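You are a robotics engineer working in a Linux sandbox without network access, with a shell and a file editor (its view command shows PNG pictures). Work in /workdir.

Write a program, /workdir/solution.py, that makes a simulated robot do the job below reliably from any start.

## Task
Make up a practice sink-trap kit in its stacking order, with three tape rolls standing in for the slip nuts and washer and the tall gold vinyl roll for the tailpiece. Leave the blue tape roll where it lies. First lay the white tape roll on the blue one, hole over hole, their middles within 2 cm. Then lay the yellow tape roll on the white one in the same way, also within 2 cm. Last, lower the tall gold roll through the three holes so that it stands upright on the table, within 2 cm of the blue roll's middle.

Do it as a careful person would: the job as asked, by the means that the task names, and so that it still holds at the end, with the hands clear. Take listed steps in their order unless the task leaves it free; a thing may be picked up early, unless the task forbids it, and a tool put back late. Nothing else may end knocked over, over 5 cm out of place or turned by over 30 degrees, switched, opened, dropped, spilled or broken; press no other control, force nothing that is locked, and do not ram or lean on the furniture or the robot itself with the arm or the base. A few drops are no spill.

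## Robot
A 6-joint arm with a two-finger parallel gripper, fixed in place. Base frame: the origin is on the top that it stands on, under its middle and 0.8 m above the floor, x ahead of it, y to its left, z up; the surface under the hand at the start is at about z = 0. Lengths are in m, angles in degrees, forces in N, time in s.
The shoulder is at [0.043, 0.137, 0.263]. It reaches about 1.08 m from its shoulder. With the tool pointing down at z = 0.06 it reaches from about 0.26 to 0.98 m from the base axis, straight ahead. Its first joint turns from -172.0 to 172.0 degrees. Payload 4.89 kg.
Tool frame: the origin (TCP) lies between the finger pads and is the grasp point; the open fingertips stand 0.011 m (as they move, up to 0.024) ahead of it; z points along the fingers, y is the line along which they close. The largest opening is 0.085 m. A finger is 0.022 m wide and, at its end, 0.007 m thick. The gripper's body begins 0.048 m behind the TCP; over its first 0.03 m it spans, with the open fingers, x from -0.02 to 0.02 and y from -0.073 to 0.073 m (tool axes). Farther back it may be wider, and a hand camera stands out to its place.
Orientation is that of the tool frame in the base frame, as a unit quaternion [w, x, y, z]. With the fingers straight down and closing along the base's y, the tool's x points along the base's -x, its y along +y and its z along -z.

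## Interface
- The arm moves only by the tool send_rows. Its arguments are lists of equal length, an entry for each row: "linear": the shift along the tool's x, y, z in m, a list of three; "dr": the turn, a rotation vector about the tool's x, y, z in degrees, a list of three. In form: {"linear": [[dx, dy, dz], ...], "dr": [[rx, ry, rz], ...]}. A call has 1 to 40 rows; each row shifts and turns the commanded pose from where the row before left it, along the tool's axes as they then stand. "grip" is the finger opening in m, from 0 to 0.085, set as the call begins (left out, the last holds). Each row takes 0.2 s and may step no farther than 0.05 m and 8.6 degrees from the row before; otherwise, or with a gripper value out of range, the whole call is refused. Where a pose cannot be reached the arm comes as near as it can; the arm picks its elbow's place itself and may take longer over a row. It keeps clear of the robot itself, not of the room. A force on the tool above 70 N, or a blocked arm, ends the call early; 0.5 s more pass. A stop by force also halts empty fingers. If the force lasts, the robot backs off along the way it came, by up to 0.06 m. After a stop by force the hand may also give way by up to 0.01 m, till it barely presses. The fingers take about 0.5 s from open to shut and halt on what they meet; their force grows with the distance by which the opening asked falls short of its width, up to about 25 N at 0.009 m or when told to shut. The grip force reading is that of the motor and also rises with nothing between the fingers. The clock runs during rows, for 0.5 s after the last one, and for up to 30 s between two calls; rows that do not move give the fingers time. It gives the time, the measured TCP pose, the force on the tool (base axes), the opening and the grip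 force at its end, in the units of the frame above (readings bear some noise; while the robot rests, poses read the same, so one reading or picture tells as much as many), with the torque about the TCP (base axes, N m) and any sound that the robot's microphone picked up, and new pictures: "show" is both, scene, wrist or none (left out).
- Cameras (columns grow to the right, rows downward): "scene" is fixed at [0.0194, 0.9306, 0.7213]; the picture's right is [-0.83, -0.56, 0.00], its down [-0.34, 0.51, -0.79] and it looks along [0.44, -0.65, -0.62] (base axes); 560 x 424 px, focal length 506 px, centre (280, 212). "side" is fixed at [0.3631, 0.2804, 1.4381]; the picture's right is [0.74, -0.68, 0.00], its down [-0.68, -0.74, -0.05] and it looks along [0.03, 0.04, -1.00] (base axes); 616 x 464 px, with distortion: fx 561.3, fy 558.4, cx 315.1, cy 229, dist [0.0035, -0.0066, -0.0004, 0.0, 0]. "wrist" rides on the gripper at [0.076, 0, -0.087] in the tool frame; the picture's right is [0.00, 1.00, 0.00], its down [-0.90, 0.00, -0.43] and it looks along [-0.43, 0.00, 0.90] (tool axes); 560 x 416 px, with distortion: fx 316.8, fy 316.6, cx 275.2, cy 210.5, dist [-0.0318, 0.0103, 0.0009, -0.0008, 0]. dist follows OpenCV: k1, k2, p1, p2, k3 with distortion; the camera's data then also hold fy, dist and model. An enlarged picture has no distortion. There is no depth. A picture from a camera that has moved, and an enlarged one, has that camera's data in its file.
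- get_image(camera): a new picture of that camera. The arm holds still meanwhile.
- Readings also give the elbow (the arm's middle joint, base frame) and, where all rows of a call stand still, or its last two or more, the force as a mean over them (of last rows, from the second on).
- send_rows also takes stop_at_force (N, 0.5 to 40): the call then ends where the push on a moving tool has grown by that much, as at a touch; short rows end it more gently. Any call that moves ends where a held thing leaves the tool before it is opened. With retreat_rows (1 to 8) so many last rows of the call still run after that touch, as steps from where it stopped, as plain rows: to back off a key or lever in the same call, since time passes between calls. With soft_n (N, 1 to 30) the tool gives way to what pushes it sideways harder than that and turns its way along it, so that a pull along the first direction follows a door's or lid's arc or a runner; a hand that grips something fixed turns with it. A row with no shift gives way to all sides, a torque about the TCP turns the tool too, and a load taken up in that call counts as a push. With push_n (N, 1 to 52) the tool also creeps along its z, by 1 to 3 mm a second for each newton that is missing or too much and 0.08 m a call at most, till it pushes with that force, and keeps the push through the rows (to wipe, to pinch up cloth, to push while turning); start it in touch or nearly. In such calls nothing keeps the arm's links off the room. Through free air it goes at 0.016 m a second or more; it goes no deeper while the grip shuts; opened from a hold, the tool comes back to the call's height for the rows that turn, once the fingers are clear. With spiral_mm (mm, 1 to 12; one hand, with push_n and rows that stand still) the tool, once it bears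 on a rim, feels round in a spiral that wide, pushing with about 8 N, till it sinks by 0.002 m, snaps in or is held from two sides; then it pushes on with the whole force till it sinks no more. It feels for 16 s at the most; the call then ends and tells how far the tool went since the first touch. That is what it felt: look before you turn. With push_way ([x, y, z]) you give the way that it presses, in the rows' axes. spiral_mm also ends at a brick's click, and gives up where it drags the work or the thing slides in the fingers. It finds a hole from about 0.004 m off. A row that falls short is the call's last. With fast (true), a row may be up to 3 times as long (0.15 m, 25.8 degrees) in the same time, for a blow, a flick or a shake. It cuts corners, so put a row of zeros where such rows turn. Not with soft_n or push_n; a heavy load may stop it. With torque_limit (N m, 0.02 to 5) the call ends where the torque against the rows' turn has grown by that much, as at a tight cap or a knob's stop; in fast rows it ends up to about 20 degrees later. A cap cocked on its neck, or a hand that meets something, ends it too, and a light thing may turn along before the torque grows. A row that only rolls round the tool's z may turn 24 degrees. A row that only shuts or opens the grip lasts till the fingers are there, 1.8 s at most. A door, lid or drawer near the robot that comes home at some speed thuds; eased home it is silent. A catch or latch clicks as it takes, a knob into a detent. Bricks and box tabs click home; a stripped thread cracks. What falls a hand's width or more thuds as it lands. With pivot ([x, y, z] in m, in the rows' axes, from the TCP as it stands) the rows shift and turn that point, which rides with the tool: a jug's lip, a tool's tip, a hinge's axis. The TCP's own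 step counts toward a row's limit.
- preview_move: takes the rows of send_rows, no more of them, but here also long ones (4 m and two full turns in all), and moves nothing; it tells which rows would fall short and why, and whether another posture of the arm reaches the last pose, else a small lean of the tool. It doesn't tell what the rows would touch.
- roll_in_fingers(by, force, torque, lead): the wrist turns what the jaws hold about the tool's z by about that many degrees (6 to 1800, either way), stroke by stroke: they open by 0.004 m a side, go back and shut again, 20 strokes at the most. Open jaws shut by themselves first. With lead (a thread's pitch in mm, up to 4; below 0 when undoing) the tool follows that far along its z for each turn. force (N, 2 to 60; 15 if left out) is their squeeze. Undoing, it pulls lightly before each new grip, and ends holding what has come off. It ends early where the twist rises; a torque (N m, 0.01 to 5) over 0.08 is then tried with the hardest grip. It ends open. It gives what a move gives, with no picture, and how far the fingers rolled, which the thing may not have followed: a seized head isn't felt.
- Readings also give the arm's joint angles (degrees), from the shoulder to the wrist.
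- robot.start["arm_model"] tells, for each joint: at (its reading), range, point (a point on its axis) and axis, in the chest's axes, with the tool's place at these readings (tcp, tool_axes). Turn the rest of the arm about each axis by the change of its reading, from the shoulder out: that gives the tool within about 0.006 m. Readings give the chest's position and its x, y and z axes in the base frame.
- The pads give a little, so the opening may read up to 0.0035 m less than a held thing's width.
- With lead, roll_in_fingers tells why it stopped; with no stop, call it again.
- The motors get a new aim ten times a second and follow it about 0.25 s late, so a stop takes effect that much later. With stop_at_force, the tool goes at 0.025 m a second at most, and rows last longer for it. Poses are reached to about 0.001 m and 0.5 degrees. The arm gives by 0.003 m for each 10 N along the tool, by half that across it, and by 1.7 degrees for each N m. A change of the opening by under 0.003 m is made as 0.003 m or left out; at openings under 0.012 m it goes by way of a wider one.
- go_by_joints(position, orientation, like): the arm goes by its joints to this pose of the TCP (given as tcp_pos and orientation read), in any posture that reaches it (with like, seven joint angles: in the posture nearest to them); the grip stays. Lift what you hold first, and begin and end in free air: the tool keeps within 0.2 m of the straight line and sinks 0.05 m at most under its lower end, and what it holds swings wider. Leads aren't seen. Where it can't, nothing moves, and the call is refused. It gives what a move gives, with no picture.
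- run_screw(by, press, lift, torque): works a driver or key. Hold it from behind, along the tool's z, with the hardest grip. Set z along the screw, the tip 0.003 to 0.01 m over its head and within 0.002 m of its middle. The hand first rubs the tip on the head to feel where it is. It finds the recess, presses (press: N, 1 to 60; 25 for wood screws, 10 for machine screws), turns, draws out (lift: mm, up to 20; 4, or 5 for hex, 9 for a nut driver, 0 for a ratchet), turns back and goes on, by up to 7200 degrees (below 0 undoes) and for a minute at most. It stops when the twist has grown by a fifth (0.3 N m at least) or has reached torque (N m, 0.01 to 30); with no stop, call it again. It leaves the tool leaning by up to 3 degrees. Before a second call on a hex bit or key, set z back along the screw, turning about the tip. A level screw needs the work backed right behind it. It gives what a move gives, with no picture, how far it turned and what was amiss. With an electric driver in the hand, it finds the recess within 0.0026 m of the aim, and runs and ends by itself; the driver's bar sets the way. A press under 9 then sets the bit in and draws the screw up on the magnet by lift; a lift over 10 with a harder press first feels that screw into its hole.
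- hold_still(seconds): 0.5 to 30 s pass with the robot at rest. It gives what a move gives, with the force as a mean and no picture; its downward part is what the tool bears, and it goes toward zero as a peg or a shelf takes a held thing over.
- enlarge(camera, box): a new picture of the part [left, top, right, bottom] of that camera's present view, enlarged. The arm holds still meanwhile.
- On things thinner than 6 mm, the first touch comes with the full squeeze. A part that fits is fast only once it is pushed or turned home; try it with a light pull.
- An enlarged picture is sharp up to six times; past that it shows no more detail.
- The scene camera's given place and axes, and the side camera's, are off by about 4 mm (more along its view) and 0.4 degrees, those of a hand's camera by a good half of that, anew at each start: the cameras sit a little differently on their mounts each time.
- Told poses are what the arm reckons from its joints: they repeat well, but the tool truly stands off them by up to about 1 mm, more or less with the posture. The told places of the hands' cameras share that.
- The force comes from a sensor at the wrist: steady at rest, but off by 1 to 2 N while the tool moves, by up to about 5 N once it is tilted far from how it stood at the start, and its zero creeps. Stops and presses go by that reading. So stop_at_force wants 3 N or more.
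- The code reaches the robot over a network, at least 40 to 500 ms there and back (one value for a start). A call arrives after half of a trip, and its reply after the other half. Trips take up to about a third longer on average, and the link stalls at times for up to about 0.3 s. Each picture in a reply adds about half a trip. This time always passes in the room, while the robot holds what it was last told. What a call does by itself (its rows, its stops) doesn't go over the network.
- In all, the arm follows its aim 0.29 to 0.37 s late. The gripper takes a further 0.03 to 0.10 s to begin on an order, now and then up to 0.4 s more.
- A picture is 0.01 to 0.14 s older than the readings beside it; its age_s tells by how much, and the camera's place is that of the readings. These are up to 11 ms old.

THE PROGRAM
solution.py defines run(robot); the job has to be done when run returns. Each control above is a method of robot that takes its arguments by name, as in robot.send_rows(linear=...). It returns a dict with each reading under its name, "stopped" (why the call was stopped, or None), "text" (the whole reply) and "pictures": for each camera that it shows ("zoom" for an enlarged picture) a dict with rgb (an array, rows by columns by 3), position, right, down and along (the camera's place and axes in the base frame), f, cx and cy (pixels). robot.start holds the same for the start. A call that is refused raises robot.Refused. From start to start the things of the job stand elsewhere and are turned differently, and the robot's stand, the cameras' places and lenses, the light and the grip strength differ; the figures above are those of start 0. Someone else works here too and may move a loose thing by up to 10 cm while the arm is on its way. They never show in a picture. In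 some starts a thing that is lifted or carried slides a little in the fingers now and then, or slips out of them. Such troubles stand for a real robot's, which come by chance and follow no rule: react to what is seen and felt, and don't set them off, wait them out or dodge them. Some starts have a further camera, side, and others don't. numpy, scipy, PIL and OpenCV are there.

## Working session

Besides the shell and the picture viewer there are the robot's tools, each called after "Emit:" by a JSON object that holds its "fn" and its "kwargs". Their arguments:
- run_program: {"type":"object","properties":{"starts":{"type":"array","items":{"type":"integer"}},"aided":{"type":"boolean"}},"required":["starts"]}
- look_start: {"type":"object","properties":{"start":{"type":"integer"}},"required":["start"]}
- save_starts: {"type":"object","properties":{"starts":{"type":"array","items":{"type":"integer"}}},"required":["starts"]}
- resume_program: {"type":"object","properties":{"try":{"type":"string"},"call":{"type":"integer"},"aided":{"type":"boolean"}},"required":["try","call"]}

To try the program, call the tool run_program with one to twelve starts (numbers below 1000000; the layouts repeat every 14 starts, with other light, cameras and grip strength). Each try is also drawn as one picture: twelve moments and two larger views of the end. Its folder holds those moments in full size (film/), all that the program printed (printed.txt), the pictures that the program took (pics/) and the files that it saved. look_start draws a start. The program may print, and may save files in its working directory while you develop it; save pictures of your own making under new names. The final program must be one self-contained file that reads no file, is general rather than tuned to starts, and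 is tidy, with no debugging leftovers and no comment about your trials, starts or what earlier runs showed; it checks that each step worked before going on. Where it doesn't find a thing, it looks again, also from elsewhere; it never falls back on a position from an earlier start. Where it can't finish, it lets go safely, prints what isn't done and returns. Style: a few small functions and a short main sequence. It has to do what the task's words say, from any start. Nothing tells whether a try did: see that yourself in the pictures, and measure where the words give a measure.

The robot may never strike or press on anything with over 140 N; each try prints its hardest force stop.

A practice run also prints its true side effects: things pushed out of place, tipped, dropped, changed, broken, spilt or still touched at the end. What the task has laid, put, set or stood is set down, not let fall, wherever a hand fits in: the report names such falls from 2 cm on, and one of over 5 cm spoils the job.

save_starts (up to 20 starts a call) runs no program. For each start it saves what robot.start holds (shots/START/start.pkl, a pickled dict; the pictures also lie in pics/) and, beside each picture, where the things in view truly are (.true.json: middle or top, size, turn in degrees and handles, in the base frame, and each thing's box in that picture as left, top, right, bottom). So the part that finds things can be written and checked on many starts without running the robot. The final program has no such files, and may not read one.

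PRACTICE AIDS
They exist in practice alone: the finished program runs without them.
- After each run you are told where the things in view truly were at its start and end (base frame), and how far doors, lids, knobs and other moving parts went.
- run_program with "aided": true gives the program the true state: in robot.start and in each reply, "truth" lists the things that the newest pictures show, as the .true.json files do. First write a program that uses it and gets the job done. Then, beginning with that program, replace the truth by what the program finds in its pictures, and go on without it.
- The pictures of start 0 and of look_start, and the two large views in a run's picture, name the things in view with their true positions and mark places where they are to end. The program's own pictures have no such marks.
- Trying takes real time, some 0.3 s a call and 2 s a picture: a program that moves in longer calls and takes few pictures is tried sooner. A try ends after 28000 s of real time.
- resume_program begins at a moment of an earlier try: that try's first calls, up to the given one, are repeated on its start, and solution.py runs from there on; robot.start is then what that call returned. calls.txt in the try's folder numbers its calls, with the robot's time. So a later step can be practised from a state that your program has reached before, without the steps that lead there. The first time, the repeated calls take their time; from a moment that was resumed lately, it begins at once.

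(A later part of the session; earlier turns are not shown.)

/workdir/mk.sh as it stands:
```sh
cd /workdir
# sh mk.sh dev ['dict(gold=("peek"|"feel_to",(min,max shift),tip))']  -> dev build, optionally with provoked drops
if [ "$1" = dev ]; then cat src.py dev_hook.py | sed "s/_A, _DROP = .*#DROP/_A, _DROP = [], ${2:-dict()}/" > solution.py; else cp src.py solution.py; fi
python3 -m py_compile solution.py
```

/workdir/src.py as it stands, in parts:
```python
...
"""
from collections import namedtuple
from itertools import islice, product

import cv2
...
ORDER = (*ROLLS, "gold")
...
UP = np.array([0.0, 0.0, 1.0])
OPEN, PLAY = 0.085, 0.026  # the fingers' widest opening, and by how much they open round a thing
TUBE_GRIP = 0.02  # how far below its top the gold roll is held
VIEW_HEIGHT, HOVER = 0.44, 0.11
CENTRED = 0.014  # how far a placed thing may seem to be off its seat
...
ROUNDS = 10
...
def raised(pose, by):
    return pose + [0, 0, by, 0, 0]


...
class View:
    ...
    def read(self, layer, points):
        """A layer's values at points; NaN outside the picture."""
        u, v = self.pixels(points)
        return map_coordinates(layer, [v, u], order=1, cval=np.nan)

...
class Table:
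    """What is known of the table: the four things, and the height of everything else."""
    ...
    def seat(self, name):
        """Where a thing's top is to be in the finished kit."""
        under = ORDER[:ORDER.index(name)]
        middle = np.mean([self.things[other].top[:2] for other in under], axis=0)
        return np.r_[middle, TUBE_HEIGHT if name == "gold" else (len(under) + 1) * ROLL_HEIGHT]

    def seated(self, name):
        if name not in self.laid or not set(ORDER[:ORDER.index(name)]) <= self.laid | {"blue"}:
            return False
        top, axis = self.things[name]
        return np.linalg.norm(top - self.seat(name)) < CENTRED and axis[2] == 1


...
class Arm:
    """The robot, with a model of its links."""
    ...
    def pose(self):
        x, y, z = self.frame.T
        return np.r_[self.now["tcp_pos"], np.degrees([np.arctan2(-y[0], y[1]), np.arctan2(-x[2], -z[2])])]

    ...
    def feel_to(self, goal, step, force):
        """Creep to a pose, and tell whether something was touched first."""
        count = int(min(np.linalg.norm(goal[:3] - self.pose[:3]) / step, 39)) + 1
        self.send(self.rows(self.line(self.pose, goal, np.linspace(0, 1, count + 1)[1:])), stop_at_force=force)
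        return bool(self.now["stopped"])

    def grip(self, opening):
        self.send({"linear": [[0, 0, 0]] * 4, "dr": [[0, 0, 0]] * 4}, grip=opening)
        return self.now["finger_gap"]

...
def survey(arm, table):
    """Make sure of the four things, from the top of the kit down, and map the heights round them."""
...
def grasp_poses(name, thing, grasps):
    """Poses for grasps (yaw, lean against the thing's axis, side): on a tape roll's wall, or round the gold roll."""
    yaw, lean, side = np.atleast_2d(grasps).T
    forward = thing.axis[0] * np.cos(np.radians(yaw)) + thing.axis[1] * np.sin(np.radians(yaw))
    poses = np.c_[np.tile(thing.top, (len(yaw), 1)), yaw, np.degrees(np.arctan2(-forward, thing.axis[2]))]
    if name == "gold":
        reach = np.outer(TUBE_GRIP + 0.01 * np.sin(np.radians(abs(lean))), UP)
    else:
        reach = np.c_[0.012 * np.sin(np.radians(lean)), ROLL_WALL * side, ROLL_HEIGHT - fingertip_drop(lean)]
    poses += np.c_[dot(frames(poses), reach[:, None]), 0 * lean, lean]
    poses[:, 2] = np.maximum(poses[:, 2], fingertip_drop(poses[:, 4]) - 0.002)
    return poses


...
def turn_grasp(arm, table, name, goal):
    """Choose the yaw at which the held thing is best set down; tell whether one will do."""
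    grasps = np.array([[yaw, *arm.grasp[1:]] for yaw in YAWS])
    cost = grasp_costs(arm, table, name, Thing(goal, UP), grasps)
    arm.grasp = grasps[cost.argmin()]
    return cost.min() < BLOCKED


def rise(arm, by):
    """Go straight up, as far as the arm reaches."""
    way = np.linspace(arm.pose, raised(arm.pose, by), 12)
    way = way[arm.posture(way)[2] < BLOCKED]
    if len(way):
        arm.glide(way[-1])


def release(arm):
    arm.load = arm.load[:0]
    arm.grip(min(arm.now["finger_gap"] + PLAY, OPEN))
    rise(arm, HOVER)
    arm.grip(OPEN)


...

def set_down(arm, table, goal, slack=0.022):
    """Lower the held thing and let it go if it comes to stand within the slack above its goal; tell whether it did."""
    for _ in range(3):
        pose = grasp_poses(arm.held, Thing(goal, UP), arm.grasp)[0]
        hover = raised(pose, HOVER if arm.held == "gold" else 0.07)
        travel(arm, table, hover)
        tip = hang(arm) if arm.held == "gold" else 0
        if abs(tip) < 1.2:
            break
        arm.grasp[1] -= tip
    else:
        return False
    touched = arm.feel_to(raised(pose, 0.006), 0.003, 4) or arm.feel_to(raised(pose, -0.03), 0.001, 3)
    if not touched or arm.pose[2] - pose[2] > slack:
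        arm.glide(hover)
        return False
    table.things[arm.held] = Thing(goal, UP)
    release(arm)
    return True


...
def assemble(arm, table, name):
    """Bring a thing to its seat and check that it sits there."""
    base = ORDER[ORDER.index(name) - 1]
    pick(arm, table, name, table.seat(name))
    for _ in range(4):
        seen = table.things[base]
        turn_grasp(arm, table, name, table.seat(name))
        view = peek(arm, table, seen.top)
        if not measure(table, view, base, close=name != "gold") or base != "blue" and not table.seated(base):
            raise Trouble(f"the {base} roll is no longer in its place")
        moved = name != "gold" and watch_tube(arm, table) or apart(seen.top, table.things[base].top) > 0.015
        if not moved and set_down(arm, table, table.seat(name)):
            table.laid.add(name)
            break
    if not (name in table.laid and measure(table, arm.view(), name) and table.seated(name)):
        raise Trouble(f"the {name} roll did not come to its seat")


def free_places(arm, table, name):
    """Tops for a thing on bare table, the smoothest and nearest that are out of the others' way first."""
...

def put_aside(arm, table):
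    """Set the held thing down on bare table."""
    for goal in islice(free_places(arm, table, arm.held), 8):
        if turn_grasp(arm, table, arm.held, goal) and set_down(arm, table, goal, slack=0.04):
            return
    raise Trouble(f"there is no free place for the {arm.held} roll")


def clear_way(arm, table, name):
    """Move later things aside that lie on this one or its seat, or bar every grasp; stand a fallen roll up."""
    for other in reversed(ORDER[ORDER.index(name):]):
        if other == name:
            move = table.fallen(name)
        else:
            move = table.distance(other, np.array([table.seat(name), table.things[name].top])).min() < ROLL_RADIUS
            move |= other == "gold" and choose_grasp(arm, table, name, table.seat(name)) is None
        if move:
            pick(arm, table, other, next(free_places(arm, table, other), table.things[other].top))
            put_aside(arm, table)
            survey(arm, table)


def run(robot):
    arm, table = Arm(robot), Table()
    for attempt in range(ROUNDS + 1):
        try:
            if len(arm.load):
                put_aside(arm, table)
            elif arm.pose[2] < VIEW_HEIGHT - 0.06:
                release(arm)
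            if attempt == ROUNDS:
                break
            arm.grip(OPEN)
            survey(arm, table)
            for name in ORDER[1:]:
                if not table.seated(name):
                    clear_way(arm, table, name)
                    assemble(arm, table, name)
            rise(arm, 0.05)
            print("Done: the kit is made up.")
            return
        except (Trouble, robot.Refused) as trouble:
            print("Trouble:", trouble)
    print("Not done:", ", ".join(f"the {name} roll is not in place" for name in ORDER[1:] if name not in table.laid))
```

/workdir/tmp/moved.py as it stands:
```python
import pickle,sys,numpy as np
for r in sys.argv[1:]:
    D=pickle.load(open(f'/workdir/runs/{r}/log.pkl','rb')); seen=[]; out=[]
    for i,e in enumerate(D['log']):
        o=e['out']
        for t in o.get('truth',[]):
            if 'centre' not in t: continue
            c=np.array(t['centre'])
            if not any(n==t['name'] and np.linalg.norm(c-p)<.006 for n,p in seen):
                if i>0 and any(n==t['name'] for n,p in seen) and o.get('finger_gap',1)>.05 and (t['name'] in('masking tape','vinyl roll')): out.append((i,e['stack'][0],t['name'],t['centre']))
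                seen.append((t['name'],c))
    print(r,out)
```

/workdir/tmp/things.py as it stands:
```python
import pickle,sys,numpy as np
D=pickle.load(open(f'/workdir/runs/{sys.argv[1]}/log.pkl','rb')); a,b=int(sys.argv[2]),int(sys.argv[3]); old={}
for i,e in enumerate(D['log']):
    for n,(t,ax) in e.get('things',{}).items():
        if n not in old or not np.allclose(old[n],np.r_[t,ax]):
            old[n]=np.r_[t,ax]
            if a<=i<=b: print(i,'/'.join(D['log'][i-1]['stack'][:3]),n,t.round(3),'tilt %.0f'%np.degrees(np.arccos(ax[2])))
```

```bash
cd /workdir && python3 - <<'E'
s=open('src.py').read()
def rep(a,b):
    global s
    assert s.count(a)==1,(s.count(a),a); s=s.replace(a,b)
rep("TUBE_GRIP = 0.02  #","TUBE_GRIP = 0.032  #")
rep("VIEW_HEIGHT, HOVER = 0.44, 0.11","VIEW_HEIGHT, HOVER = 0.44, 0.13")
rep("reach = np.outer(TUBE_GRIP + 0.01 * np.sin(np.radians(abs(lean))), UP)","reach = np.outer(TUBE_GRIP - 0.005 * np.sin(np.radians(abs(lean))), UP)")
rep("from collections import namedtuple\n","from collections import namedtuple\nfrom contextlib import suppress\n")
rep('''def set_down(arm, table, goal, slack=0.022):
    """Lower the held thing and let it go if it comes to stand within the slack above its goal; tell whether it did."""''',
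'''def set_down(arm, table, goal, slack):
    """Lower the held thing, which may have slid by the slack, and let it go at its goal; tell whether it got there."""''')
rep("if not moved and set_down(arm, table, table.seat(name)):","if not moved and set_down(arm, table, table.seat(name), slack=0.055 if name == \"gold\" else 0.03):")
a=s.index("def put_aside"); b=s.index("def clear_way")
s=s[:a]+'''def put_aside(arm, table):
    """Set the held thing down on bare table or, failing that, right where it is."""
    for goal in islice(free_places(arm, table, arm.held), 8):
        with suppress(Trouble):
            if len(arm.load) and turn_grasp(arm, table, arm.held, goal) and set_down(arm, table, goal, slack=0.055):
                return
    for _ in range(5):
        if not len(arm.load) or arm.feel_to(raised(arm.pose, -0.1), 0.003, 4):
            break
    release(arm)


'''+s[b:]
a=s.index("def run(robot)")
s=s[:a]+'''def free_hand(arm, table):
    """Leave the hand empty and open above the things."""
    if len(arm.load):
        put_aside(arm, table)
    elif arm.pose[2] < VIEW_HEIGHT - 0.1:
        release(arm)
    arm.grip(OPEN)


def run(robot):
    arm, table = Arm(robot), Table()
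    for _ in range(ROUNDS):
        try:
            free_hand(arm, table)
            survey(arm, table)
            for name in ORDER[1:]:
                if not table.seated(name):
                    clear_way(arm, table, name)
                    assemble(arm, table, name)
            rise(arm, 0.05)
            print("Done: the kit is made up.")
            return
        except (Trouble, robot.Refused) as trouble:
            print("Trouble:", trouble)
    with suppress(Trouble, robot.Refused):
        free_hand(arm, table)
    print("Not done:", ", ".join(f"the {name} roll is not in place" for name in ORDER[1:] if not table.seated(name)))
'''
rep('''        if name not in self.laid or not set(ORDER[:ORDER.index(name)]) <= self.laid | {"blue"}:
            return False''','''        kit = set(ORDER[:ORDER.index(name) + 1])
        if not kit <= (self.laid | {"blue"}) & set(self.things):
            return False''')
open('src.py','w').write(s)
E
python3 tmp/moved.py 011_start2{0,1,2,3,4,5,6,7} | cut -c1-420; python3 tmp/sim.py "range(0,3)" move;  python3 tmp/sim.py "range(1,2)" lie
```

```text
011_start20 []
011_start21 []
011_start22 []
011_start23 []
011_start24 []
011_start25 []
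011_start26 []
011_start27 []
0/0 w-24 y-24 g-4 glides 20 carry 1.45 gap 57 clut 28 4s
1/0 w-24 y36 g0 glides 20 carry 1.44 gap 61 clut 33 2s
2/0 w0 y12 g0 glides 20 carry 1.53 gap 55 clut 67 3s
3/0 w8 y0 g-4 glides 24 carry 1.51 gap 60 clut 31 4s
4/0 w0 y0 g0 glides 28 carry 2.15 gap 57 clut 37 6s
5/0 w0 y-40 g0 glides 22 carry 1.48 gap 50 clut 31 3s
6/0 w0 y0 g0 glides 24 carry 1.56 gap 53 clut 81 5s
7/0 w28 y44 g0 glides 30 carry 2.85 gap 32 clut 14 8s
8/0 w-16 y-24 g0 glides 22 carry 1.53 gap 40 clut 62 3s
9/0 w0 y0 g-8 glides 24 carry 1.38 gap 61 clut 20 5s
10/0 w-24 y44 g0 glides 26 carry 1.44 gap 57 clut 81 5s
11/0 w16 y16 g0 glides 28 carry 1.63 gap 49 clut 35 4s
12/0 w12 y-4 g-12 glides 26 carry 1.86 gap 55 clut 28 5s
13/0 w-20 y-16 g0 glides 28 carry 1.61 gap 61 clut 14 6s
0/1 w-4 y4 g4 glides 20 carry 1.63 gap 61 clut 19 3s
1/1 w-24 y36 g0 glides 20 carry 1.49 gap 61 clut 33 2s
2/1 w0 y12 g0 glides 20 carry 1.56 gap 55 clut 67 3s
3/1 w8 y0 g-4 glides 24 carry 1.56 gap 60 clut 31 4s
4/1 w0 y0 g0 glides 28 carry 2.09 gap 53 clut 37 6s
5/1 w0 y40 g0 glides 24 carry 1.56 gap 51 clut 18 4s
6/1 w0 y0 g0 glides 24 carry 1.56 gap 53 clut 47 5s
7/1 w28 y44 g0 glides 30 carry 2.85 gap 32 clut 14 8s
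8/1 w-16 y-24 g0 glides 22 carry 1.65 gap 53 clut 62 3s
9/1 w0 y0 g-8 glides 26 carry 1.47 gap 58 clut 22 6s
10/1 w-24 y24 g0 glides 28 carry 1.43 gap 57 clut 95 6s
11/1 w16 y16 g0 glides 28 carry 1.65 gap 49 clut 35 4s
12/1 w-8 y-4 g-12 glides 26 carry 2.09 gap 55 clut 24 5s
13/1 w-20 y-16 g-12 glides 28 carry 2.13 gap 54 clut 10 6s
0/2 w-32 y-32 g-4 glides 20 carry 1.48 gap 59 clut 24 3s
1/2 w-28 y44 g0 glides 20 carry 1.33 gap 54 clut 30 2s
2/2 w0 y12 g0 glides 20 carry 1.43 gap 58 clut 67 3s
3/2 w0 y0 g-4 glides 22 carry 1.55 gap 47 clut 33 3s
4/2 w0 y-8 g0 glides 28 carry 2.02 gap 51 clut 37 6s
5/2 w0 y36 g0 glides 26 carry 1.89 gap 55 clut 31 4s
6/2 w0 y12 g0 glides 22 carry 1.54 gap 53 clut 42 4s
7/2 w28 y44 g0 glides 28 carry 2.67 gap 32 clut 14 7s
8/2 w-8 y12 g0 glides 20 carry 1.73 gap 56 clut 62 2s
9/2 w0 y0 g-8 glides 24 carry 1.31 gap 61 clut 20 4s
10/2 w4 y44 g0 glides 26 carry 1.52 gap 58 clut 81 5s
11/2 w-24 y-24 g0 glides 20 carry 1.23 gap 60 clut 35 2s
12/2 w12 y-12 g-12 glides 26 carry 1.85 gap 58 clut 13 5s
13/2 w-20 y-16 g-16 glides 28 carry 2.16 gap 58 clut 24 6s
0/1 g44 aside g0 glides 11 carry 0.89 gap 61 clut -12 1s
1/1 g44 aside g0 glides 11 carry 0.92 gap 61 clut 38 1s
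2/1 g44 aside g0 glides 11 carry 0.77 gap 61 clut 11 1s
3/1 g44 aside g-4 glides 11 carry 0.79 gap 61 clut 36 1s
4/1 g44 aside g0 glides 11 carry 0.87 gap 61 clut 39 1s
5/1 g44 aside g0 glides 11 carry 0.82 gap 61 clut 80 1s
6/1 g44 aside g0 glides 13 carry 0.76 gap 61 clut 101 2s
7/1 g44 aside g0 glides 15 carry 0.95 gap 61 clut -11 3s
8/1 g44 aside g0 glides 11 carry 0.83 gap 61 clut 101 1s
9/1 g44 aside g0 glides 11 carry 0.82 gap 61 clut 35 1s
10/1 g44 aside g0 glides 13 carry 0.82 gap 61 clut 14 2s
11/1 g44 aside g0 glides 11 carry 0.80 gap 61 clut 101 1s
12/1 g40 aside g-12 glides 13 carry 0.78 gap 62 clut -19 2s
13/1 g44 aside g0 glides 11 carry 0.78 gap 61 clut 8 1s
```

```bash
cd /workdir && sh mk.sh dev 'dict(gold=("feel_to",(0.005,0.06),0))'
```

```text
(no output)
```

Emit:
{"fn": "run_program", "kwargs": {"starts": [28,30,33,35,36], "aided": true}}

```text
start 28: the program ran to its end; ended at 291 s after 159 calls; force stops 0; side effects: none; picture: runs/012_start28/film.png
truly, at the start (base frame, m): masking tape middle [0.395, 0.517, 0.013], turned 106.0 degrees; masking tape middle [0.564, 0.231, 0.013], turned -135.0 degrees; masking tape middle [0.685, 0.561, 0.013], turned 128.0 degrees; vinyl roll middle [0.347, 0.226, 0.153], turned 33.0 degrees; craft table top [0.693, 0.297, 0.0], turned -135.0 degrees; blank tumbler middle [0.438, -0.049, 0.103], turned -135.0 degrees; tumbler cradle middle [0.336, 0.06, 0.021], turned -135.0 degrees; weeding pen middle [0.632, 0.124, 0.007], turned -24.0 degrees; vinyl wad middle [0.302, -0.067, 0.01], turned -135.0 degrees; scrap dish middle [0.293, -0.074, 0.015], turned -135.0 degrees; cured tumbler middle [0.576, -0.194, 0.103], turned -135.0 degrees; vinyl wad middle [0.283,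 -0.085, 0.011], turned -135.0 degrees; sanding block middle [0.421, -0.159, 0.015], turned -45.0 degrees; weeding pen button middle [0.658, 0.186, 0.006], slid to -0.0 (shut 0.0, open 0.005); vinyl squeegee middle [0.205, 0.007, 0.006], turned -127.0 degrees; mixing cup middle [0.378, -0.23, 0.031], turned -135.0 degrees
truly, at the end (base frame, m): masking tape middle [0.567, 0.23, 0.038], turned 58.0 degrees; masking tape middle [0.564, 0.231, 0.013], turned -135.0 degrees; masking tape middle [0.569, 0.228, 0.063], turned 132.0 degrees; vinyl roll middle [0.566, 0.23, 0.153], turned 80.0 degrees; craft table top [0.693, 0.297, 0.0], turned -135.0 degrees; snowflake tumbler middle [0.708, 0.301, 0.037], turned -156.0 degrees
truly, parts that move: weeding pen button slides from 0 (shut) to 5 (open) mm: -0 at the start, -0 to -0 on the way, -0 at the end; alcohol spray trigger turns from 0 (shut) to 20 (open) degrees: -0 at the start, -0 to -0 on the way, -0 at the end; UV lamp key slides from 0 (shut) to 2 (open) mm: -0 at the start, -0 to -0 on the way, -0 at the end
Trouble: the gold roll slipped out of the fingers
Done: the kit is made up.

start 30: the program ran to its end; ended at 544 s after 301 calls; force stops 0; side effects: vinyl roll tipped; vinyl roll was dropped, not set down; vinyl roll was let fall 19 cm into its place; picture: runs/012_start30/film.png
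truly, at the start (base frame, m): masking tape middle [0.418, 0.499, 0.013], turned -159.0 degrees; masking tape middle [0.49, 0.267, 0.013], turned -135.0 degrees; masking tape middle [0.758, 0.682, 0.013], turned -91.0 degrees; vinyl roll middle [0.573, 0.122, 0.153], turned -119.0 degrees; craft table top [0.728, 0.262, 0.0], turned -135.0 degrees; tumbler cradle middle [0.371, 0.025, 0.021], turned -135.0 degrees
truly, at the end (base frame, m): masking tape middle [0.488, 0.268, 0.038], turned -177.0 degrees; masking tape middle [0.49, 0.267, 0.013], turned -135.0 degrees; masking tape middle [0.489, 0.269, 0.063], turned -109.0 degrees; vinyl roll middle [0.566, 0.502, 0.021], turned -17.0 degrees; vinyl overhang middle [0.702, 0.36, 0.036], its own corners [[0.7, 0.364, 0.0], [0.7, 0.364, 0.0], [0.704, 0.355, 0.0], [0.704, 0.355, 0.0]], 39% lying open; snowflake tumbler middle [0.743, 0.266, 0.037], turned -156.0 degrees; weeding pen middle [0.668, 0.089, 0.007], turned -24.0 degrees
truly, parts that move: alcohol spray trigger turns from 0 (shut) to 20 (open) degrees: -0 at the start, -0 to -0 on the way, -0 at the end; epoxy resin pump slides from 0 (shut) to 16 (open) mm: -0 at the start, -0 to -0 on the way, -0 at the end; weeding pen button slides from 0 (shut) to 5 (open) mm: -0 at the start, -0 to -0 on the way, -0 at the end; heat gun switch turns from -12 (shut) to 12 (open) degrees: -12 at the start, -12 to -12 on the way, -12 at the end
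Trouble: the gold roll slipped out of the fingers
Trouble: the fingers did not shut on the gold roll
Trouble: the fingers did not shut on the gold roll
Trouble: the fingers did not shut on the gold roll
Trouble: the fingers did not shut on the gold roll
Trouble: there is no clear grasp on the gold roll
Trouble: there is no clear grasp on the gold roll
Trouble: the fingers did not shut on the gold roll
Trouble: the fingers did not shut on the gold roll
Trouble: the fingers did not shut on the gold roll
Not done: the gold roll is not in place

start 33: the program ran to its end; ended at 494 s after 259 calls; force stops 0; side effects: cream ball was pushed out of place; picture: runs/012_start33/film.png
truly, at the start (base frame, m): masking tape middle [0.119, 0.782, 0.013], turned -28.0 degrees; masking tape middle [0.15, 0.448, 0.013], turned -90.0 degrees; masking tape middle [0.329, 0.867, 0.013], turned 78.0 degrees; vinyl roll middle [0.281, 0.503, 0.153], turned -105.0 degrees; craft table top [0.33, 0.7, 0.0], turned -90.0 degrees
truly, at the end (base frame, m): masking tape middle [0.149, 0.451, 0.038], turned -21.0 degrees; masking tape middle [0.15, 0.448, 0.013], turned -90.0 degrees; masking tape middle [0.144, 0.451, 0.063], turned -33.0 degrees; vinyl roll middle [0.146, 0.447, 0.153], turned 43.0 degrees; craft table top [0.33, 0.7, 0.0], turned -90.0 degrees
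truly, parts that move: alcohol spray trigger turns from 0 (shut) to 20 (open) degrees: -0 at the start, -0 to -0 on the way, -0 at the end; UV lamp key slides from 0 (shut) to 2 (open) mm: -0 at the start, -0 to -0 on the way, -0 at the end; UV lamp tray slides from 0 (shut) to 85 (open) mm: 0 at the start, 0 to 0 on the way, 0 at the end; heat gun switch turns from -12 (shut) to 12 (open) degrees: -12 at the start, -12 to -12 on the way, -12 at the end; weeding pen button slides from 0 (shut) to 5 (open) mm: -0 at the start, -0 to -0 on the way, -0 at the end
Trouble: the yellow roll slipped out of the fingers
Trouble: the gold roll slipped out of the fingers
Trouble: the gold roll slipped out of the fingers
Trouble: the yellow roll is no longer in its place
Done: the kit is made up.

start 35: the program ran to its end; ended at 347 s after 168 calls; force stops 0; side effects: vinyl roll tipped; picture: runs/012_start35/film.png
truly, at the start (base frame, m): masking tape middle [0.475, 0.535, 0.013], turned 123.0 degrees; masking tape middle [0.508, 0.224, 0.013], turned -135.0 degrees; masking tape middle [0.731, 0.563, 0.013], turned -104.0 degrees; vinyl roll middle [0.574, 0.317, 0.153], turned 172.0 degrees
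truly, at the end (base frame, m): 
truly, parts that move: weeding pen button slides from 0 (shut) to 5 (open) mm: -0 at the start, -0 to -0 on the way, -0 at the end; heat gun switch turns from -12 (shut) to 12 (open) degrees: -12 at the start, -12 to -12 on the way, -12 at the end; alcohol spray trigger turns from 0 (shut) to 20 (open) degrees: -0 at the start, -0 to -0 on the way, -0 at the end
Trouble: the gold roll slipped out of the fingers
Done: the kit is made up.

start 36: the program ran to its end; ended at 326 s after 195 calls; force stops 0; side effects: masking tape tipped; picture: runs/012_start36/film.png
truly, at the start (base frame, m): masking tape middle [0.579, 0.057, 0.013], turned 121.0 degrees; masking tape middle [0.346, 0.03, 0.013], turned -180.0 degrees; masking tape middle [0.976, -0.075, 0.013], turned 120.0 degrees; vinyl roll middle [0.463, -0.135, 0.153], turned -74.0 degrees
truly, at the end (base frame, m): masking tape middle [0.354, 0.033, 0.038], turned 74.0 degrees; masking tape middle [0.346, 0.031, 0.013], turned 180.0 degrees; masking tape middle [0.199, -0.001, 0.013], turned 104.0 degrees; vinyl roll middle [0.409, -0.615, 0.154], turned -12.0 degrees; craft table top [0.7, -0.33, 0.0], turned -180.0 degrees; alcohol spray trigger middle [0.186, -0.74, 0.18], turned to -0.0 degrees (shut 0.0, open 20.0); cured tumbler middle [0.27, -0.595, 0.103], turned -180.0 degrees; blank tumbler middle [0.275, -0.395, 0.103], turned -180.0 degrees; UV resin pot cap middle [0.37, -0.745, 0.038], turned -180.0 degrees; epoxy resin pump middle [0.045, -0.72, 0.169], slid to -0.0 (shut 0.0, open 0.016); key ring blank middle [0.358, -0.626, 0.002], turned -150.0 degrees; alcohol spray middle [0.155, -0.74, 0.112], turned -180.0 degrees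; key ring blank middle [0.405, -0.682, 0.002], turned -180.0 degrees
truly, parts that move: heat gun switch turns from -12 (shut) to 12 (open) degrees: -12 at the start, -12 to -12 on the way, -12 at the end; weeding pen button slides from 0 (shut) to 5 (open) mm: -0 at the start, -0 to -0 on the way, -0 at the end; alcohol spray trigger turns from 0 (shut) to 20 (open) degrees: -0 at the start, -0 to -0 on the way, -0 at the end; epoxy resin pump slides from 0 (shut) to 16 (open) mm: -0 at the start, -0 to -0 on the way, -0 at the end
Trouble: the gold roll slipped out of the fingers
Trouble: the fingers did not shut on the gold roll
Trouble: a move was stopped: stopped in row 13: the arm was blocked; the commanded pose is now the measured one
Trouble: a move was stopped: stopped in row 2: the arm was blocked (hand on something outside); the commanded pose is now the measured one
Trouble: a move was stopped: stopped in row 3: the arm was blocked (hand on something outside); the commanded pose is now the measured one
Trouble: a move was stopped: stopped in row 3: the arm was blocked (hand on something outside); the commanded pose is now the measured one
Trouble: a move was stopped: stopped in row 3: the arm was blocked (hand on something outside); the commanded pose is now the measured one
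Trouble: a move was stopped: stopped in row 3: the arm was blocked (hand on something outside); the commanded pose is now the measured one
Trouble: a move was stopped: stopped in row 3: the arm was blocked (hand on something outside); the commanded pose is now the measured one
Trouble: a move was stopped: stopped in row 3: the arm was blocked (hand on something outside); the commanded pose is now the measured one
Not done: the yellow roll is not in place, the gold roll is not in place
```

View /workdir/runs/012_start30/film.png

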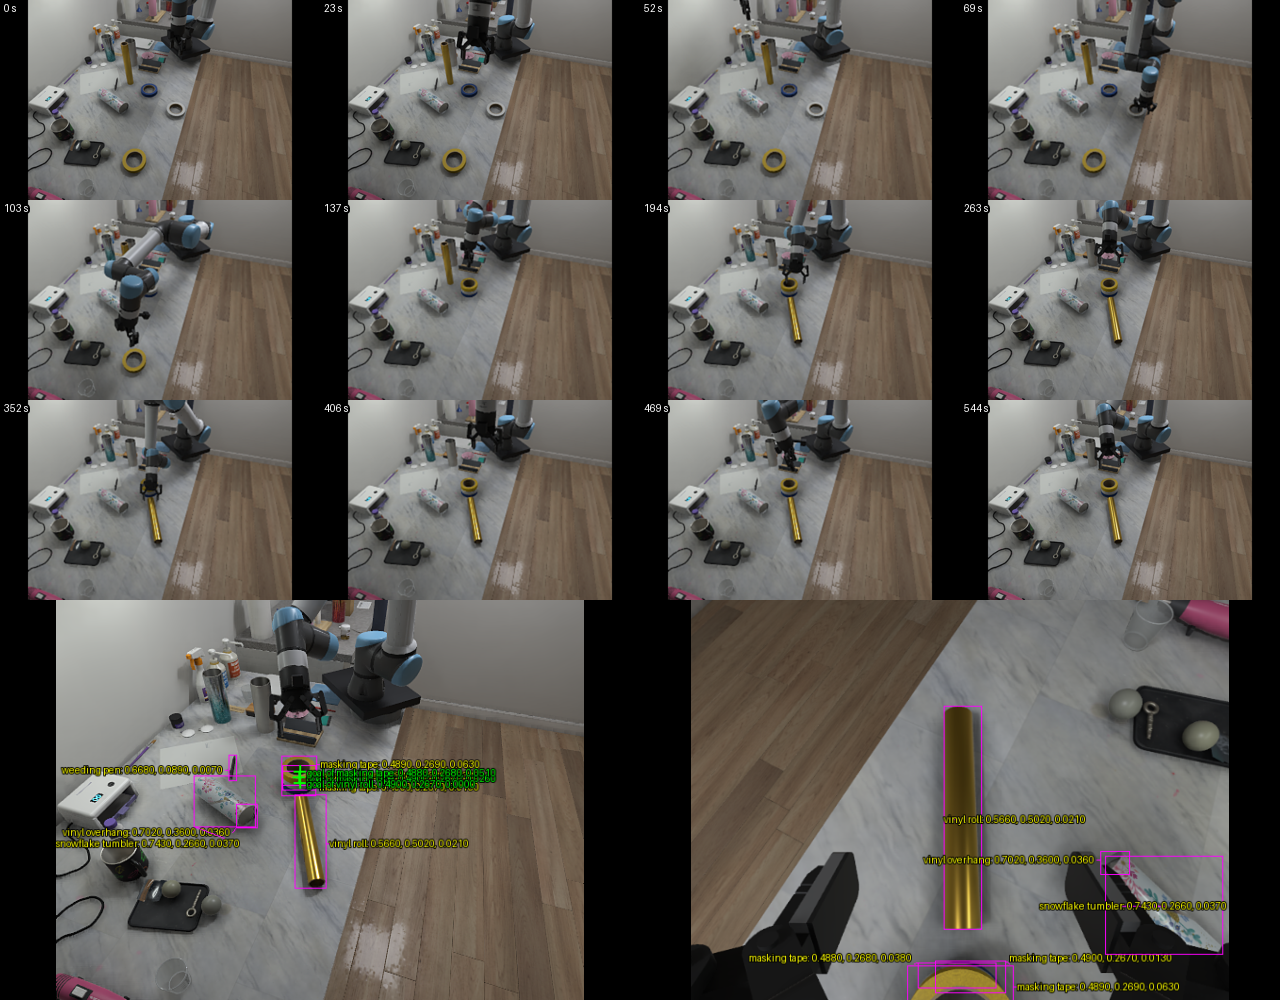

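```bash
cd /workdir && python3 tmp/show.py 012_start30 95 200 | cut -c1-250 | grep -v "look_down/glide [^(]*$\|release"; python3 tmp/things.py 012_start30 100 300
```

```text
95 155s assemble/pick/glide 0.572 0.124 0.402 y   0 l  0 g0.0453 F [-0.8, 0.5, -2.2]   ('v', 0.572, 0.124, 0.282, 0)
97 159s assemble/peek/travel/glide 0.488 0.269 0.403 y  18 l -0 g0.0453 F [-0.1, 0.1, -1.4]   ('v', 0.488, 0.268, 0.283, 0)
100 161s assemble/set_down/travel/glide 0.487 0.269 0.403 y  18 l -0 g0.0453 F [-0.2, 0.1, -1.6]  
102 168s assemble/set_down/feel_to 0.505 0.323 0.403 y  18 l  0 g0.0000 F [-0.7, 0.2, -0.2]   ('v', 0.566, 0.502, 0.021, 90)
103 170s free_hand/grip 0.505 0.323 0.403 y  18 l  0 g0.0851 F [-0.7, 0.1, -0.3]  
106 174s survey/search/locate/look_down/travel/glide 0.550 0.436 0.440 y  44 l  1 g0.0851 F [-0.5, -0.3, -0.6]  
111 180s survey/locate/look_down/travel/glide 0.474 0.223 0.440 y  32 l -2 g0.0851 F [-0.6, 0.8, -0.3]  
116 187s clear_way/pick/travel/glide 0.434 0.296 0.369 y   3 l-16 g0.0851 F [-0.4, 0.9, 0.7]  
117 194s clear_way/pick/travel/glide 0.502 0.395 0.192 y-122 l-44 g0.0851 F [-1.5, -0.6, -2.8]  
118 195s clear_way/pick/travel/glide 0.529 0.380 0.154 y-120 l-46 g0.0851 F [-1.6, -0.2, -2.9]  
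119 198s clear_way/pick/glide 0.529 0.379 0.075 y-120 l-46 g0.0713 F [-1.4, -0.5, -2.6]  
120 200s clear_way/pick/feel_to 0.528 0.379 0.055 y-120 l-46 g0.0713 F [-1.4, -0.7, -3.1] stopped in row 7: the force on the tool changed by as much as was asked; the commanded pose now lies on the row's line, as far along as the tool got 
127 212s free_hand/grip 0.528 0.379 0.316 y-120 l-46 g0.0851 F [-1.2, -0.5, -3.6]  
130 222s survey/search/locate/look_down/travel/glide 0.549 0.431 0.429 y  30 l -2 g0.0851 F [-0.3, 0.5, -0.3]  
131 224s survey/search/locate/look_down/travel/glide 0.550 0.436 0.440 y  45 l  2 g0.0851 F [-0.4, 0.0, -0.7]  
136 231s survey/locate/look_down/travel/glide 0.475 0.224 0.441 y  32 l -1 g0.0851 F [-0.1, 0.9, -0.2]  
141 237s clear_way/pick/travel/glide 0.433 0.295 0.370 y   3 l-17 g0.0851 F [-0.3, 0.6, 1.1]  
142 244s clear_way/pick/travel/glide 0.503 0.395 0.192 y-122 l-44 g0.0851 F [-1.3, -0.6, -2.8]  
143 246s clear_way/pick/travel/glide 0.529 0.379 0.155 y-120 l-46 g0.0851 F [-1.5, -0.6, -2.9]  
144 248s clear_way/pick/glide 0.528 0.379 0.075 y-120 l-46 g0.0713 F [-1.2, -0.8, -2.6]  
145 250s clear_way/pick/feel_to 0.529 0.379 0.055 y-120 l-45 g0.0713 F [-1.3, -0.7, -3.0] stopped in row 8: the force on the tool changed by as much as was asked; the commanded pose now lies on the row's line, as far along as the tool got 
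152 263s free_hand/grip 0.528 0.378 0.315 y-120 l-46 g0.0851 F [-1.6, -0.6, -3.8]  
155 272s survey/search/locate/look_down/travel/glide 0.549 0.431 0.428 y  29 l -3 g0.0851 F [-0.5, -0.2, -0.3]  
156 275s survey/search/locate/look_down/travel/glide 0.550 0.436 0.441 y  45 l  2 g0.0851 F [-0.7, 0.4, -0.6]  
161 282s survey/locate/look_down/travel/glide 0.475 0.224 0.441 y  32 l -2 g0.0851 F [-0.2, 0.7, -0.4]  
166 288s clear_way/pick/travel/glide 0.435 0.296 0.370 y   3 l-16 g0.0851 F [-0.4, 0.8, 1.0]  
167 295s clear_way/pick/travel/glide 0.504 0.398 0.191 y-122 l-44 g0.0851 F [-1.4, -1.3, -3.0]  
168 297s clear_way/pick/travel/glide 0.530 0.380 0.156 y-120 l-46 g0.0851 F [-1.6, -0.8, -3.1]  
169 299s clear_way/pick/glide 0.530 0.380 0.074 y-120 l-46 g0.0713 F [-1.3, -0.9, -2.7]  
170 301s clear_way/pick/feel_to 0.530 0.380 0.055 y-120 l-46 g0.0713 F [-1.5, -0.7, -2.7] stopped in row 7: the force on the tool changed by as much as was asked; the commanded pose now lies on the row's line, as far along as the tool got 
177 314s free_hand/grip 0.530 0.380 0.314 y-120 l-46 g0.0851 F [-1.4, -0.8, -3.7]  
180 323s survey/search/locate/look_down/travel/glide 0.548 0.431 0.430 y  30 l -3 g0.0851 F [-0.6, 0.2, -0.3]  
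181 325s survey/search/locate/look_down/travel/glide 0.550 0.436 0.440 y  45 l  2 g0.0851 F [-0.6, 0.0, -0.6]  
186 332s survey/locate/look_down/travel/glide 0.475 0.223 0.440 y  32 l -2 g0.0851 F [-0.5, 0.4, -0.3]  
191 338s clear_way/pick/travel/glide 0.434 0.296 0.370 y   3 l-16 g0.0851 F [-0.4, 0.4, 0.7]  
192 346s clear_way/pick/travel/glide 0.503 0.397 0.192 y-122 l-44 g0.0851 F [-1.4, -0.9, -2.8]  
193 348s clear_way/pick/travel/glide 0.529 0.379 0.154 y-120 l-46 g0.0851 F [-1.6, -0.7, -3.1]  
194 350s clear_way/pick/glide 0.529 0.380 0.075 y-120 l-46 g0.0713 F [-1.5, -0.6, -2.9]  
195 352s clear_way/pick/feel_to 0.529 0.380 0.055 y-120 l-46 g0.0713 F [-1.9, -1.1, -1.4] stopped in row 7: the force on the tool changed by as much as was asked; the commanded pose now lies on the row's line, as far along as the tool got 
105 survey/search/<genexpr> gold [0.523 0.356 0.023] tilt 90
110 survey/search/locate gold [0.515 0.355 0.022] tilt 90
115 survey/locate/look_down yellow [0.486 0.268 0.075] tilt 0
129 survey/search/<genexpr> gold [0.523 0.356 0.023] tilt 90
135 survey/search/locate gold [0.515 0.354 0.022] tilt 90
140 survey/locate/look_down yellow [0.486 0.268 0.075] tilt 0
154 survey/search/<genexpr> gold [0.523 0.356 0.023] tilt 90
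160 survey/search/locate gold [0.515 0.356 0.022] tilt 90
165 survey/locate/look_down yellow [0.486 0.268 0.075] tilt 0
179 survey/search/<genexpr> gold [0.523 0.356 0.023] tilt 90
185 survey/search/locate gold [0.515 0.355 0.022] tilt 90
190 survey/locate/look_down yellow [0.485 0.268 0.075] tilt 0
204 survey/search/<genexpr> gold [0.523 0.356 0.023] tilt 90
210 survey/search/locate gold [0.515 0.356 0.022] tilt 90
215 survey/locate/look_down yellow [0.485 0.268 0.075] tilt 0
221 survey/locate/look_down gold [0.514 0.356 0.022] tilt 90
226 survey/locate/look_down yellow [0.486 0.267 0.075] tilt 0
232 survey/locate/look_down gold [0.514 0.354 0.022] tilt 90
237 survey/locate/look_down yellow [0.485 0.268 0.075] tilt 0
251 survey/search/<genexpr> gold [0.523 0.356 0.023] tilt 90
257 survey/search/locate gold [0.515 0.355 0.022] tilt 90
262 survey/locate/look_down yellow [0.486 0.27  0.075] tilt 0
276 survey/search/<genexpr> gold [0.523 0.356 0.023] tilt 90
282 survey/search/locate gold [0.515 0.355 0.022] tilt 90
287 survey/locate/look_down yellow [0.486 0.271 0.075] tilt 0
```

View /workdir/runs/012_start36/film.png

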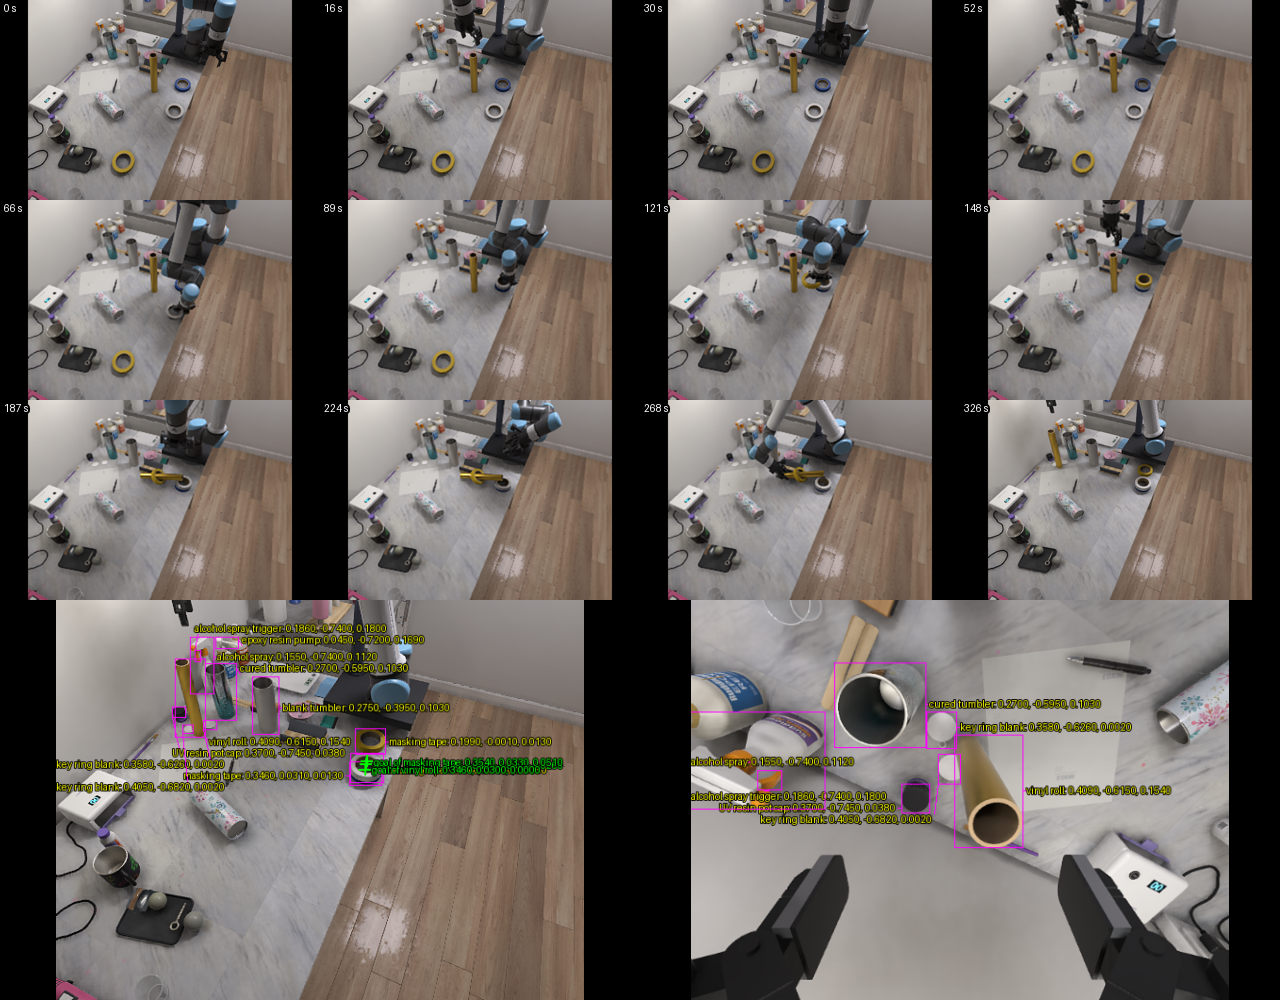

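```bash
cd /workdir && python3 tmp/show.py 012_start36 95 200 | cut -c1-270 | grep -v "look_down/glide [^(]*$\|release/grip"; python3 tmp/things.py 012_start36 100 300
```

```text
96 163s assemble/peek/travel/glide 0.346 0.033 0.403 y  -6 l  0 g0.0445 F [-0.2, -0.3, -0.7]   ('v', 0.346, 0.034, 0.283, 0)
99 165s assemble/set_down/travel/glide 0.346 0.033 0.403 y  -6 l -0 g0.0445 F [-0.4, 0.2, -1.0]  
101 173s assemble/set_down/feel_to 0.344 0.045 0.403 y  -6 l -0 g0.0000 F [-0.2, -0.1, 0.3]   ('m', 0.369, -0.145, 0.045, 139) ('v', 0.363, -0.127, 0.05, 101)
102 175s free_hand/grip 0.344 0.045 0.403 y  -6 l -0 g0.0853 F [-0.5, -0.1, 0.4]  
105 180s survey/search/locate/look_down/travel/glide 0.473 -0.228 0.440 y -25 l-22 g0.0853 F [-0.2, 1.5, 0.8]  
110 187s survey/locate/look_down/travel/glide 0.531 0.022 0.440 y   6 l-22 g0.0853 F [-0.1, 0.4, 0.4]  
116 194s survey/search/locate/look_down/travel/glide 0.482 -0.211 0.440 y -22 l-22 g0.0853 F [0.0, 1.4, 0.9]  
121 200s survey/locate/look_down/travel/glide 0.531 0.025 0.440 y   7 l-22 g0.0853 F [0.0, 0.7, 0.7]  
126 209s clear_way/pick/travel/glide 0.338 0.014 0.153 y 102 l-50 g0.0853 F [0.9, -2.5, -1.0]  
127 211s clear_way/pick/glide 0.337 0.013 0.074 y 102 l-50 g0.0711 F [0.6, -2.6, -1.2]  
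128 213s clear_way/pick/feel_to 0.337 0.012 0.054 y 102 l-50 g0.0711 F [0.6, -2.6, -1.5] stopped in row 8: the force on the tool changed by as much as was asked; the commanded pose now lies on the row's line, as far along as the tool got  ('m', 0.353, 0.033, 0.037, 0) (
130 218s clear_way/pick/release/rise/glide 0.337 0.013 0.185 y 102 l-50 g0.0853 F [0.9, -2.7, -1.4]  
133 224s free_hand/release/rise/glide 0.336 0.013 0.315 y 102 l-50 g0.0853 F [0.6, -2.6, -1.5]  
135 227s free_hand/grip 0.336 0.013 0.314 y 102 l-50 g0.0853 F [0.9, -2.5, -1.4]  
138 235s survey/search/locate/look_down/travel/glide 0.472 -0.229 0.440 y -25 l-22 g0.0853 F [0.0, 1.6, 0.2]  
143 241s survey/locate/look_down/travel/glide 0.476 -0.221 0.440 y -24 l-22 g0.0853 F [0.4, 1.8, 0.5]  
148 246s survey/locate/look_down/travel/glide 0.530 0.023 0.441 y   6 l-22 g0.0853 F [0.3, 0.4, 0.8]  
153 254s clear_way/pick/travel/glide 0.383 -0.022 0.360 y -21 l-25 g0.0853 F [0.6, 1.8, 0.9]  
154 258s clear_way/pick/travel/glide 0.331 -0.197 0.213 y -75 l-44 g0.0853 F [-0.4, 2.3, 0.0]  
155 260s clear_way/pick/travel/glide 0.378 -0.233 0.155 y -72 l-46 g0.0853 F [-0.7, 2.3, 0.0]  
156 262s clear_way/pick/glide 0.379 -0.233 0.075 y -72 l-46 g0.0711 F [-0.2, 2.3, 0.0]  
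157 266s clear_way/pick/feel_to 0.380 -0.234 0.030 y -72 l-46 g0.0711 F [-0.2, 2.6, -0.1] stopped in row 13: the force on the tool changed by as much as was asked; the commanded pose now lies on the row's line, as far along as the tool got 
158 268s clear_way/pick/grip 0.379 -0.233 0.031 y -72 l-46 g0.0415 F [0.2, 1.4, 7.9]   ('m', 0.347, -0.14, 0.046, 139) ('v', 0.344, -0.128, 0.048, 100)
159 270s clear_way/pick/glide 0.377 -0.233 0.153 y -72 l-46 g0.0415 F [-0.2, 2.3, -2.9]   ('m', 0.352, -0.159, 0.147, 98) ('v', 0.343, -0.127, 0.17, 100)
161 276s clear_way/put_aside/set_down/travel/glide 0.392 -0.436 0.305 y -66 l -7 g0.0415 F [-0.2, 0.5, -0.9]   ('m', 0.189, 0.001, 0.018, 175) ('v', 0.358, -0.359, 0.228, 48)
162 279s clear_way/put_aside/set_down/travel/glide 0.413 -0.522 0.373 y -64 l 20 g0.0415 F [0.1, -1.0, -1.3]   ('m', 0.199, -0.001, 0.013, 180) ('v', 0.395, -0.487, 0.266, 20)
163 282s clear_way/put_aside/set_down/travel/glide 0.411 -0.620 0.406 y -78 l 44 g0.0415 F [1.1, -2.3, -2.3]   ('v', 0.413, -0.629, 0.29, 4)
165 291s clear_way/put_aside/set_down/feel_to 0.410 -0.619 0.282 y -78 l 44 g0.0415 F [0.8, -1.9, -1.8]   ('v', 0.411, -0.627, 0.166, 3)
166 295s clear_way/put_aside/set_down/feel_to 0.409 -0.618 0.271 y -78 l 44 g0.0415 F [0.8, -2.7, -0.8] stopped in row 14: the force on the tool changed by as much as was asked; the commanded pose now lies on the row's line, as far along as the tool got  ('v', 0.411, -0
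168 299s clear_way/put_aside/set_down/release/rise/glide 0.410 -0.618 0.402 y -78 l 44 g0.0680 F [1.0, -2.5, -1.1]   ('v', 0.409, -0.615, 0.154, 6)
171 304s clear_way/survey/locate/look_down/travel/glide 0.354 -0.584 0.437 y -61 l  4 g0.0853 F [-0.2, -0.1, 0.4] stopped in row 13: the arm was blocked; the commanded pose is now the measured one 
172 306s free_hand/grip 0.354 -0.584 0.438 y -61 l  4 g0.0853 F [-0.4, 0.1, 0.0]  
174 307s survey/locate/look_down/travel/glide 0.354 -0.582 0.437 y -61 l  3 g0.0853 F [-0.1, 0.1, 0.3] stopped in row 2: the arm was blocked (hand on something outside); the commanded pose is now the measured one 
175 309s free_hand/grip 0.354 -0.581 0.437 y -61 l  3 g0.0853 F [-0.6, 0.1, 0.2]  
177 310s survey/locate/look_down/travel/glide 0.353 -0.580 0.436 y -61 l  3 g0.0853 F [-0.1, 0.2, -0.1] stopped in row 3: the arm was blocked (hand on something outside); the commanded pose is now the measured one 
178 311s free_hand/grip 0.353 -0.579 0.436 y -61 l  3 g0.0853 F [-0.1, -0.1, 0.3]  
180 313s survey/locate/look_down/travel/glide 0.353 -0.578 0.435 y -61 l  2 g0.0853 F [-0.2, -0.2, 0.1] stopped in row 3: the arm was blocked (hand on something outside); the commanded pose is now the measured one 
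181 314s free_hand/grip 0.353 -0.577 0.435 y -61 l  2 g0.0853 F [-0.4, 0.1, 0.3]  
183 316s survey/locate/look_down/travel/glide 0.353 -0.576 0.435 y -61 l  2 g0.0853 F [-0.4, -0.1, 0.2] stopped in row 3: the arm was blocked (hand on something outside); the commanded pose is now the measured one 
184 317s free_hand/grip 0.353 -0.576 0.435 y -61 l  2 g0.0853 F [-0.3, 0.3, 0.0]  
186 318s survey/locate/look_down/travel/glide 0.353 -0.576 0.436 y -61 l  2 g0.0853 F [-0.3, 0.3, 0.2] stopped in row 3: the arm was blocked (hand on something outside); the commanded pose is now the measured one 
187 320s free_hand/grip 0.353 -0.576 0.436 y -61 l  2 g0.0853 F [-0.5, 0.0, 0.2]  
189 321s survey/locate/look_down/travel/glide 0.352 -0.576 0.436 y -61 l  2 g0.0853 F [-0.1, 0.1, 0.1] stopped in row 3: the arm was blocked (hand on something outside); the commanded pose is now the measured one 
190 323s free_hand/grip 0.352 -0.576 0.436 y -61 l  2 g0.0853 F [-0.1, 0.1, 0.3]  
192 324s survey/locate/look_down/travel/glide 0.352 -0.574 0.435 y -61 l  2 g0.0853 F [-0.3, -0.1, 0.4] stopped in row 3: the arm was blocked (hand on something outside); the commanded pose is now the measured one 
193 326s free_hand/grip 0.352 -0.574 0.435 y -61 l  2 g0.0853 F [-0.1, 0.2, -0.1]  
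104 survey/search/<genexpr> gold [ 0.403 -0.277  0.022] tilt 90
109 survey/search/locate gold [ 0.378 -0.261  0.022] tilt 90
115 survey/search/<genexpr> yellow [ 0.37  -0.129  0.025] tilt 0
120 survey/search/locate yellow [ 0.359 -0.134  0.025] tilt 0
125 survey/locate/look_down gold [0.33  0.041 0.022] tilt 90
125 survey/locate/look_down white [0.347 0.033 0.05 ] tilt 0
137 survey/search/<genexpr> gold [ 0.403 -0.277  0.022] tilt 90
142 survey/search/locate gold [ 0.387 -0.26   0.022] tilt 90
147 survey/locate/look_down yellow [ 0.356 -0.136  0.025] tilt 0
152 survey/locate/look_down white [0.354 0.032 0.05 ] tilt 0
167 clear_way/put_aside/set_down gold [ 0.41  -0.62   0.305] tilt 0
```

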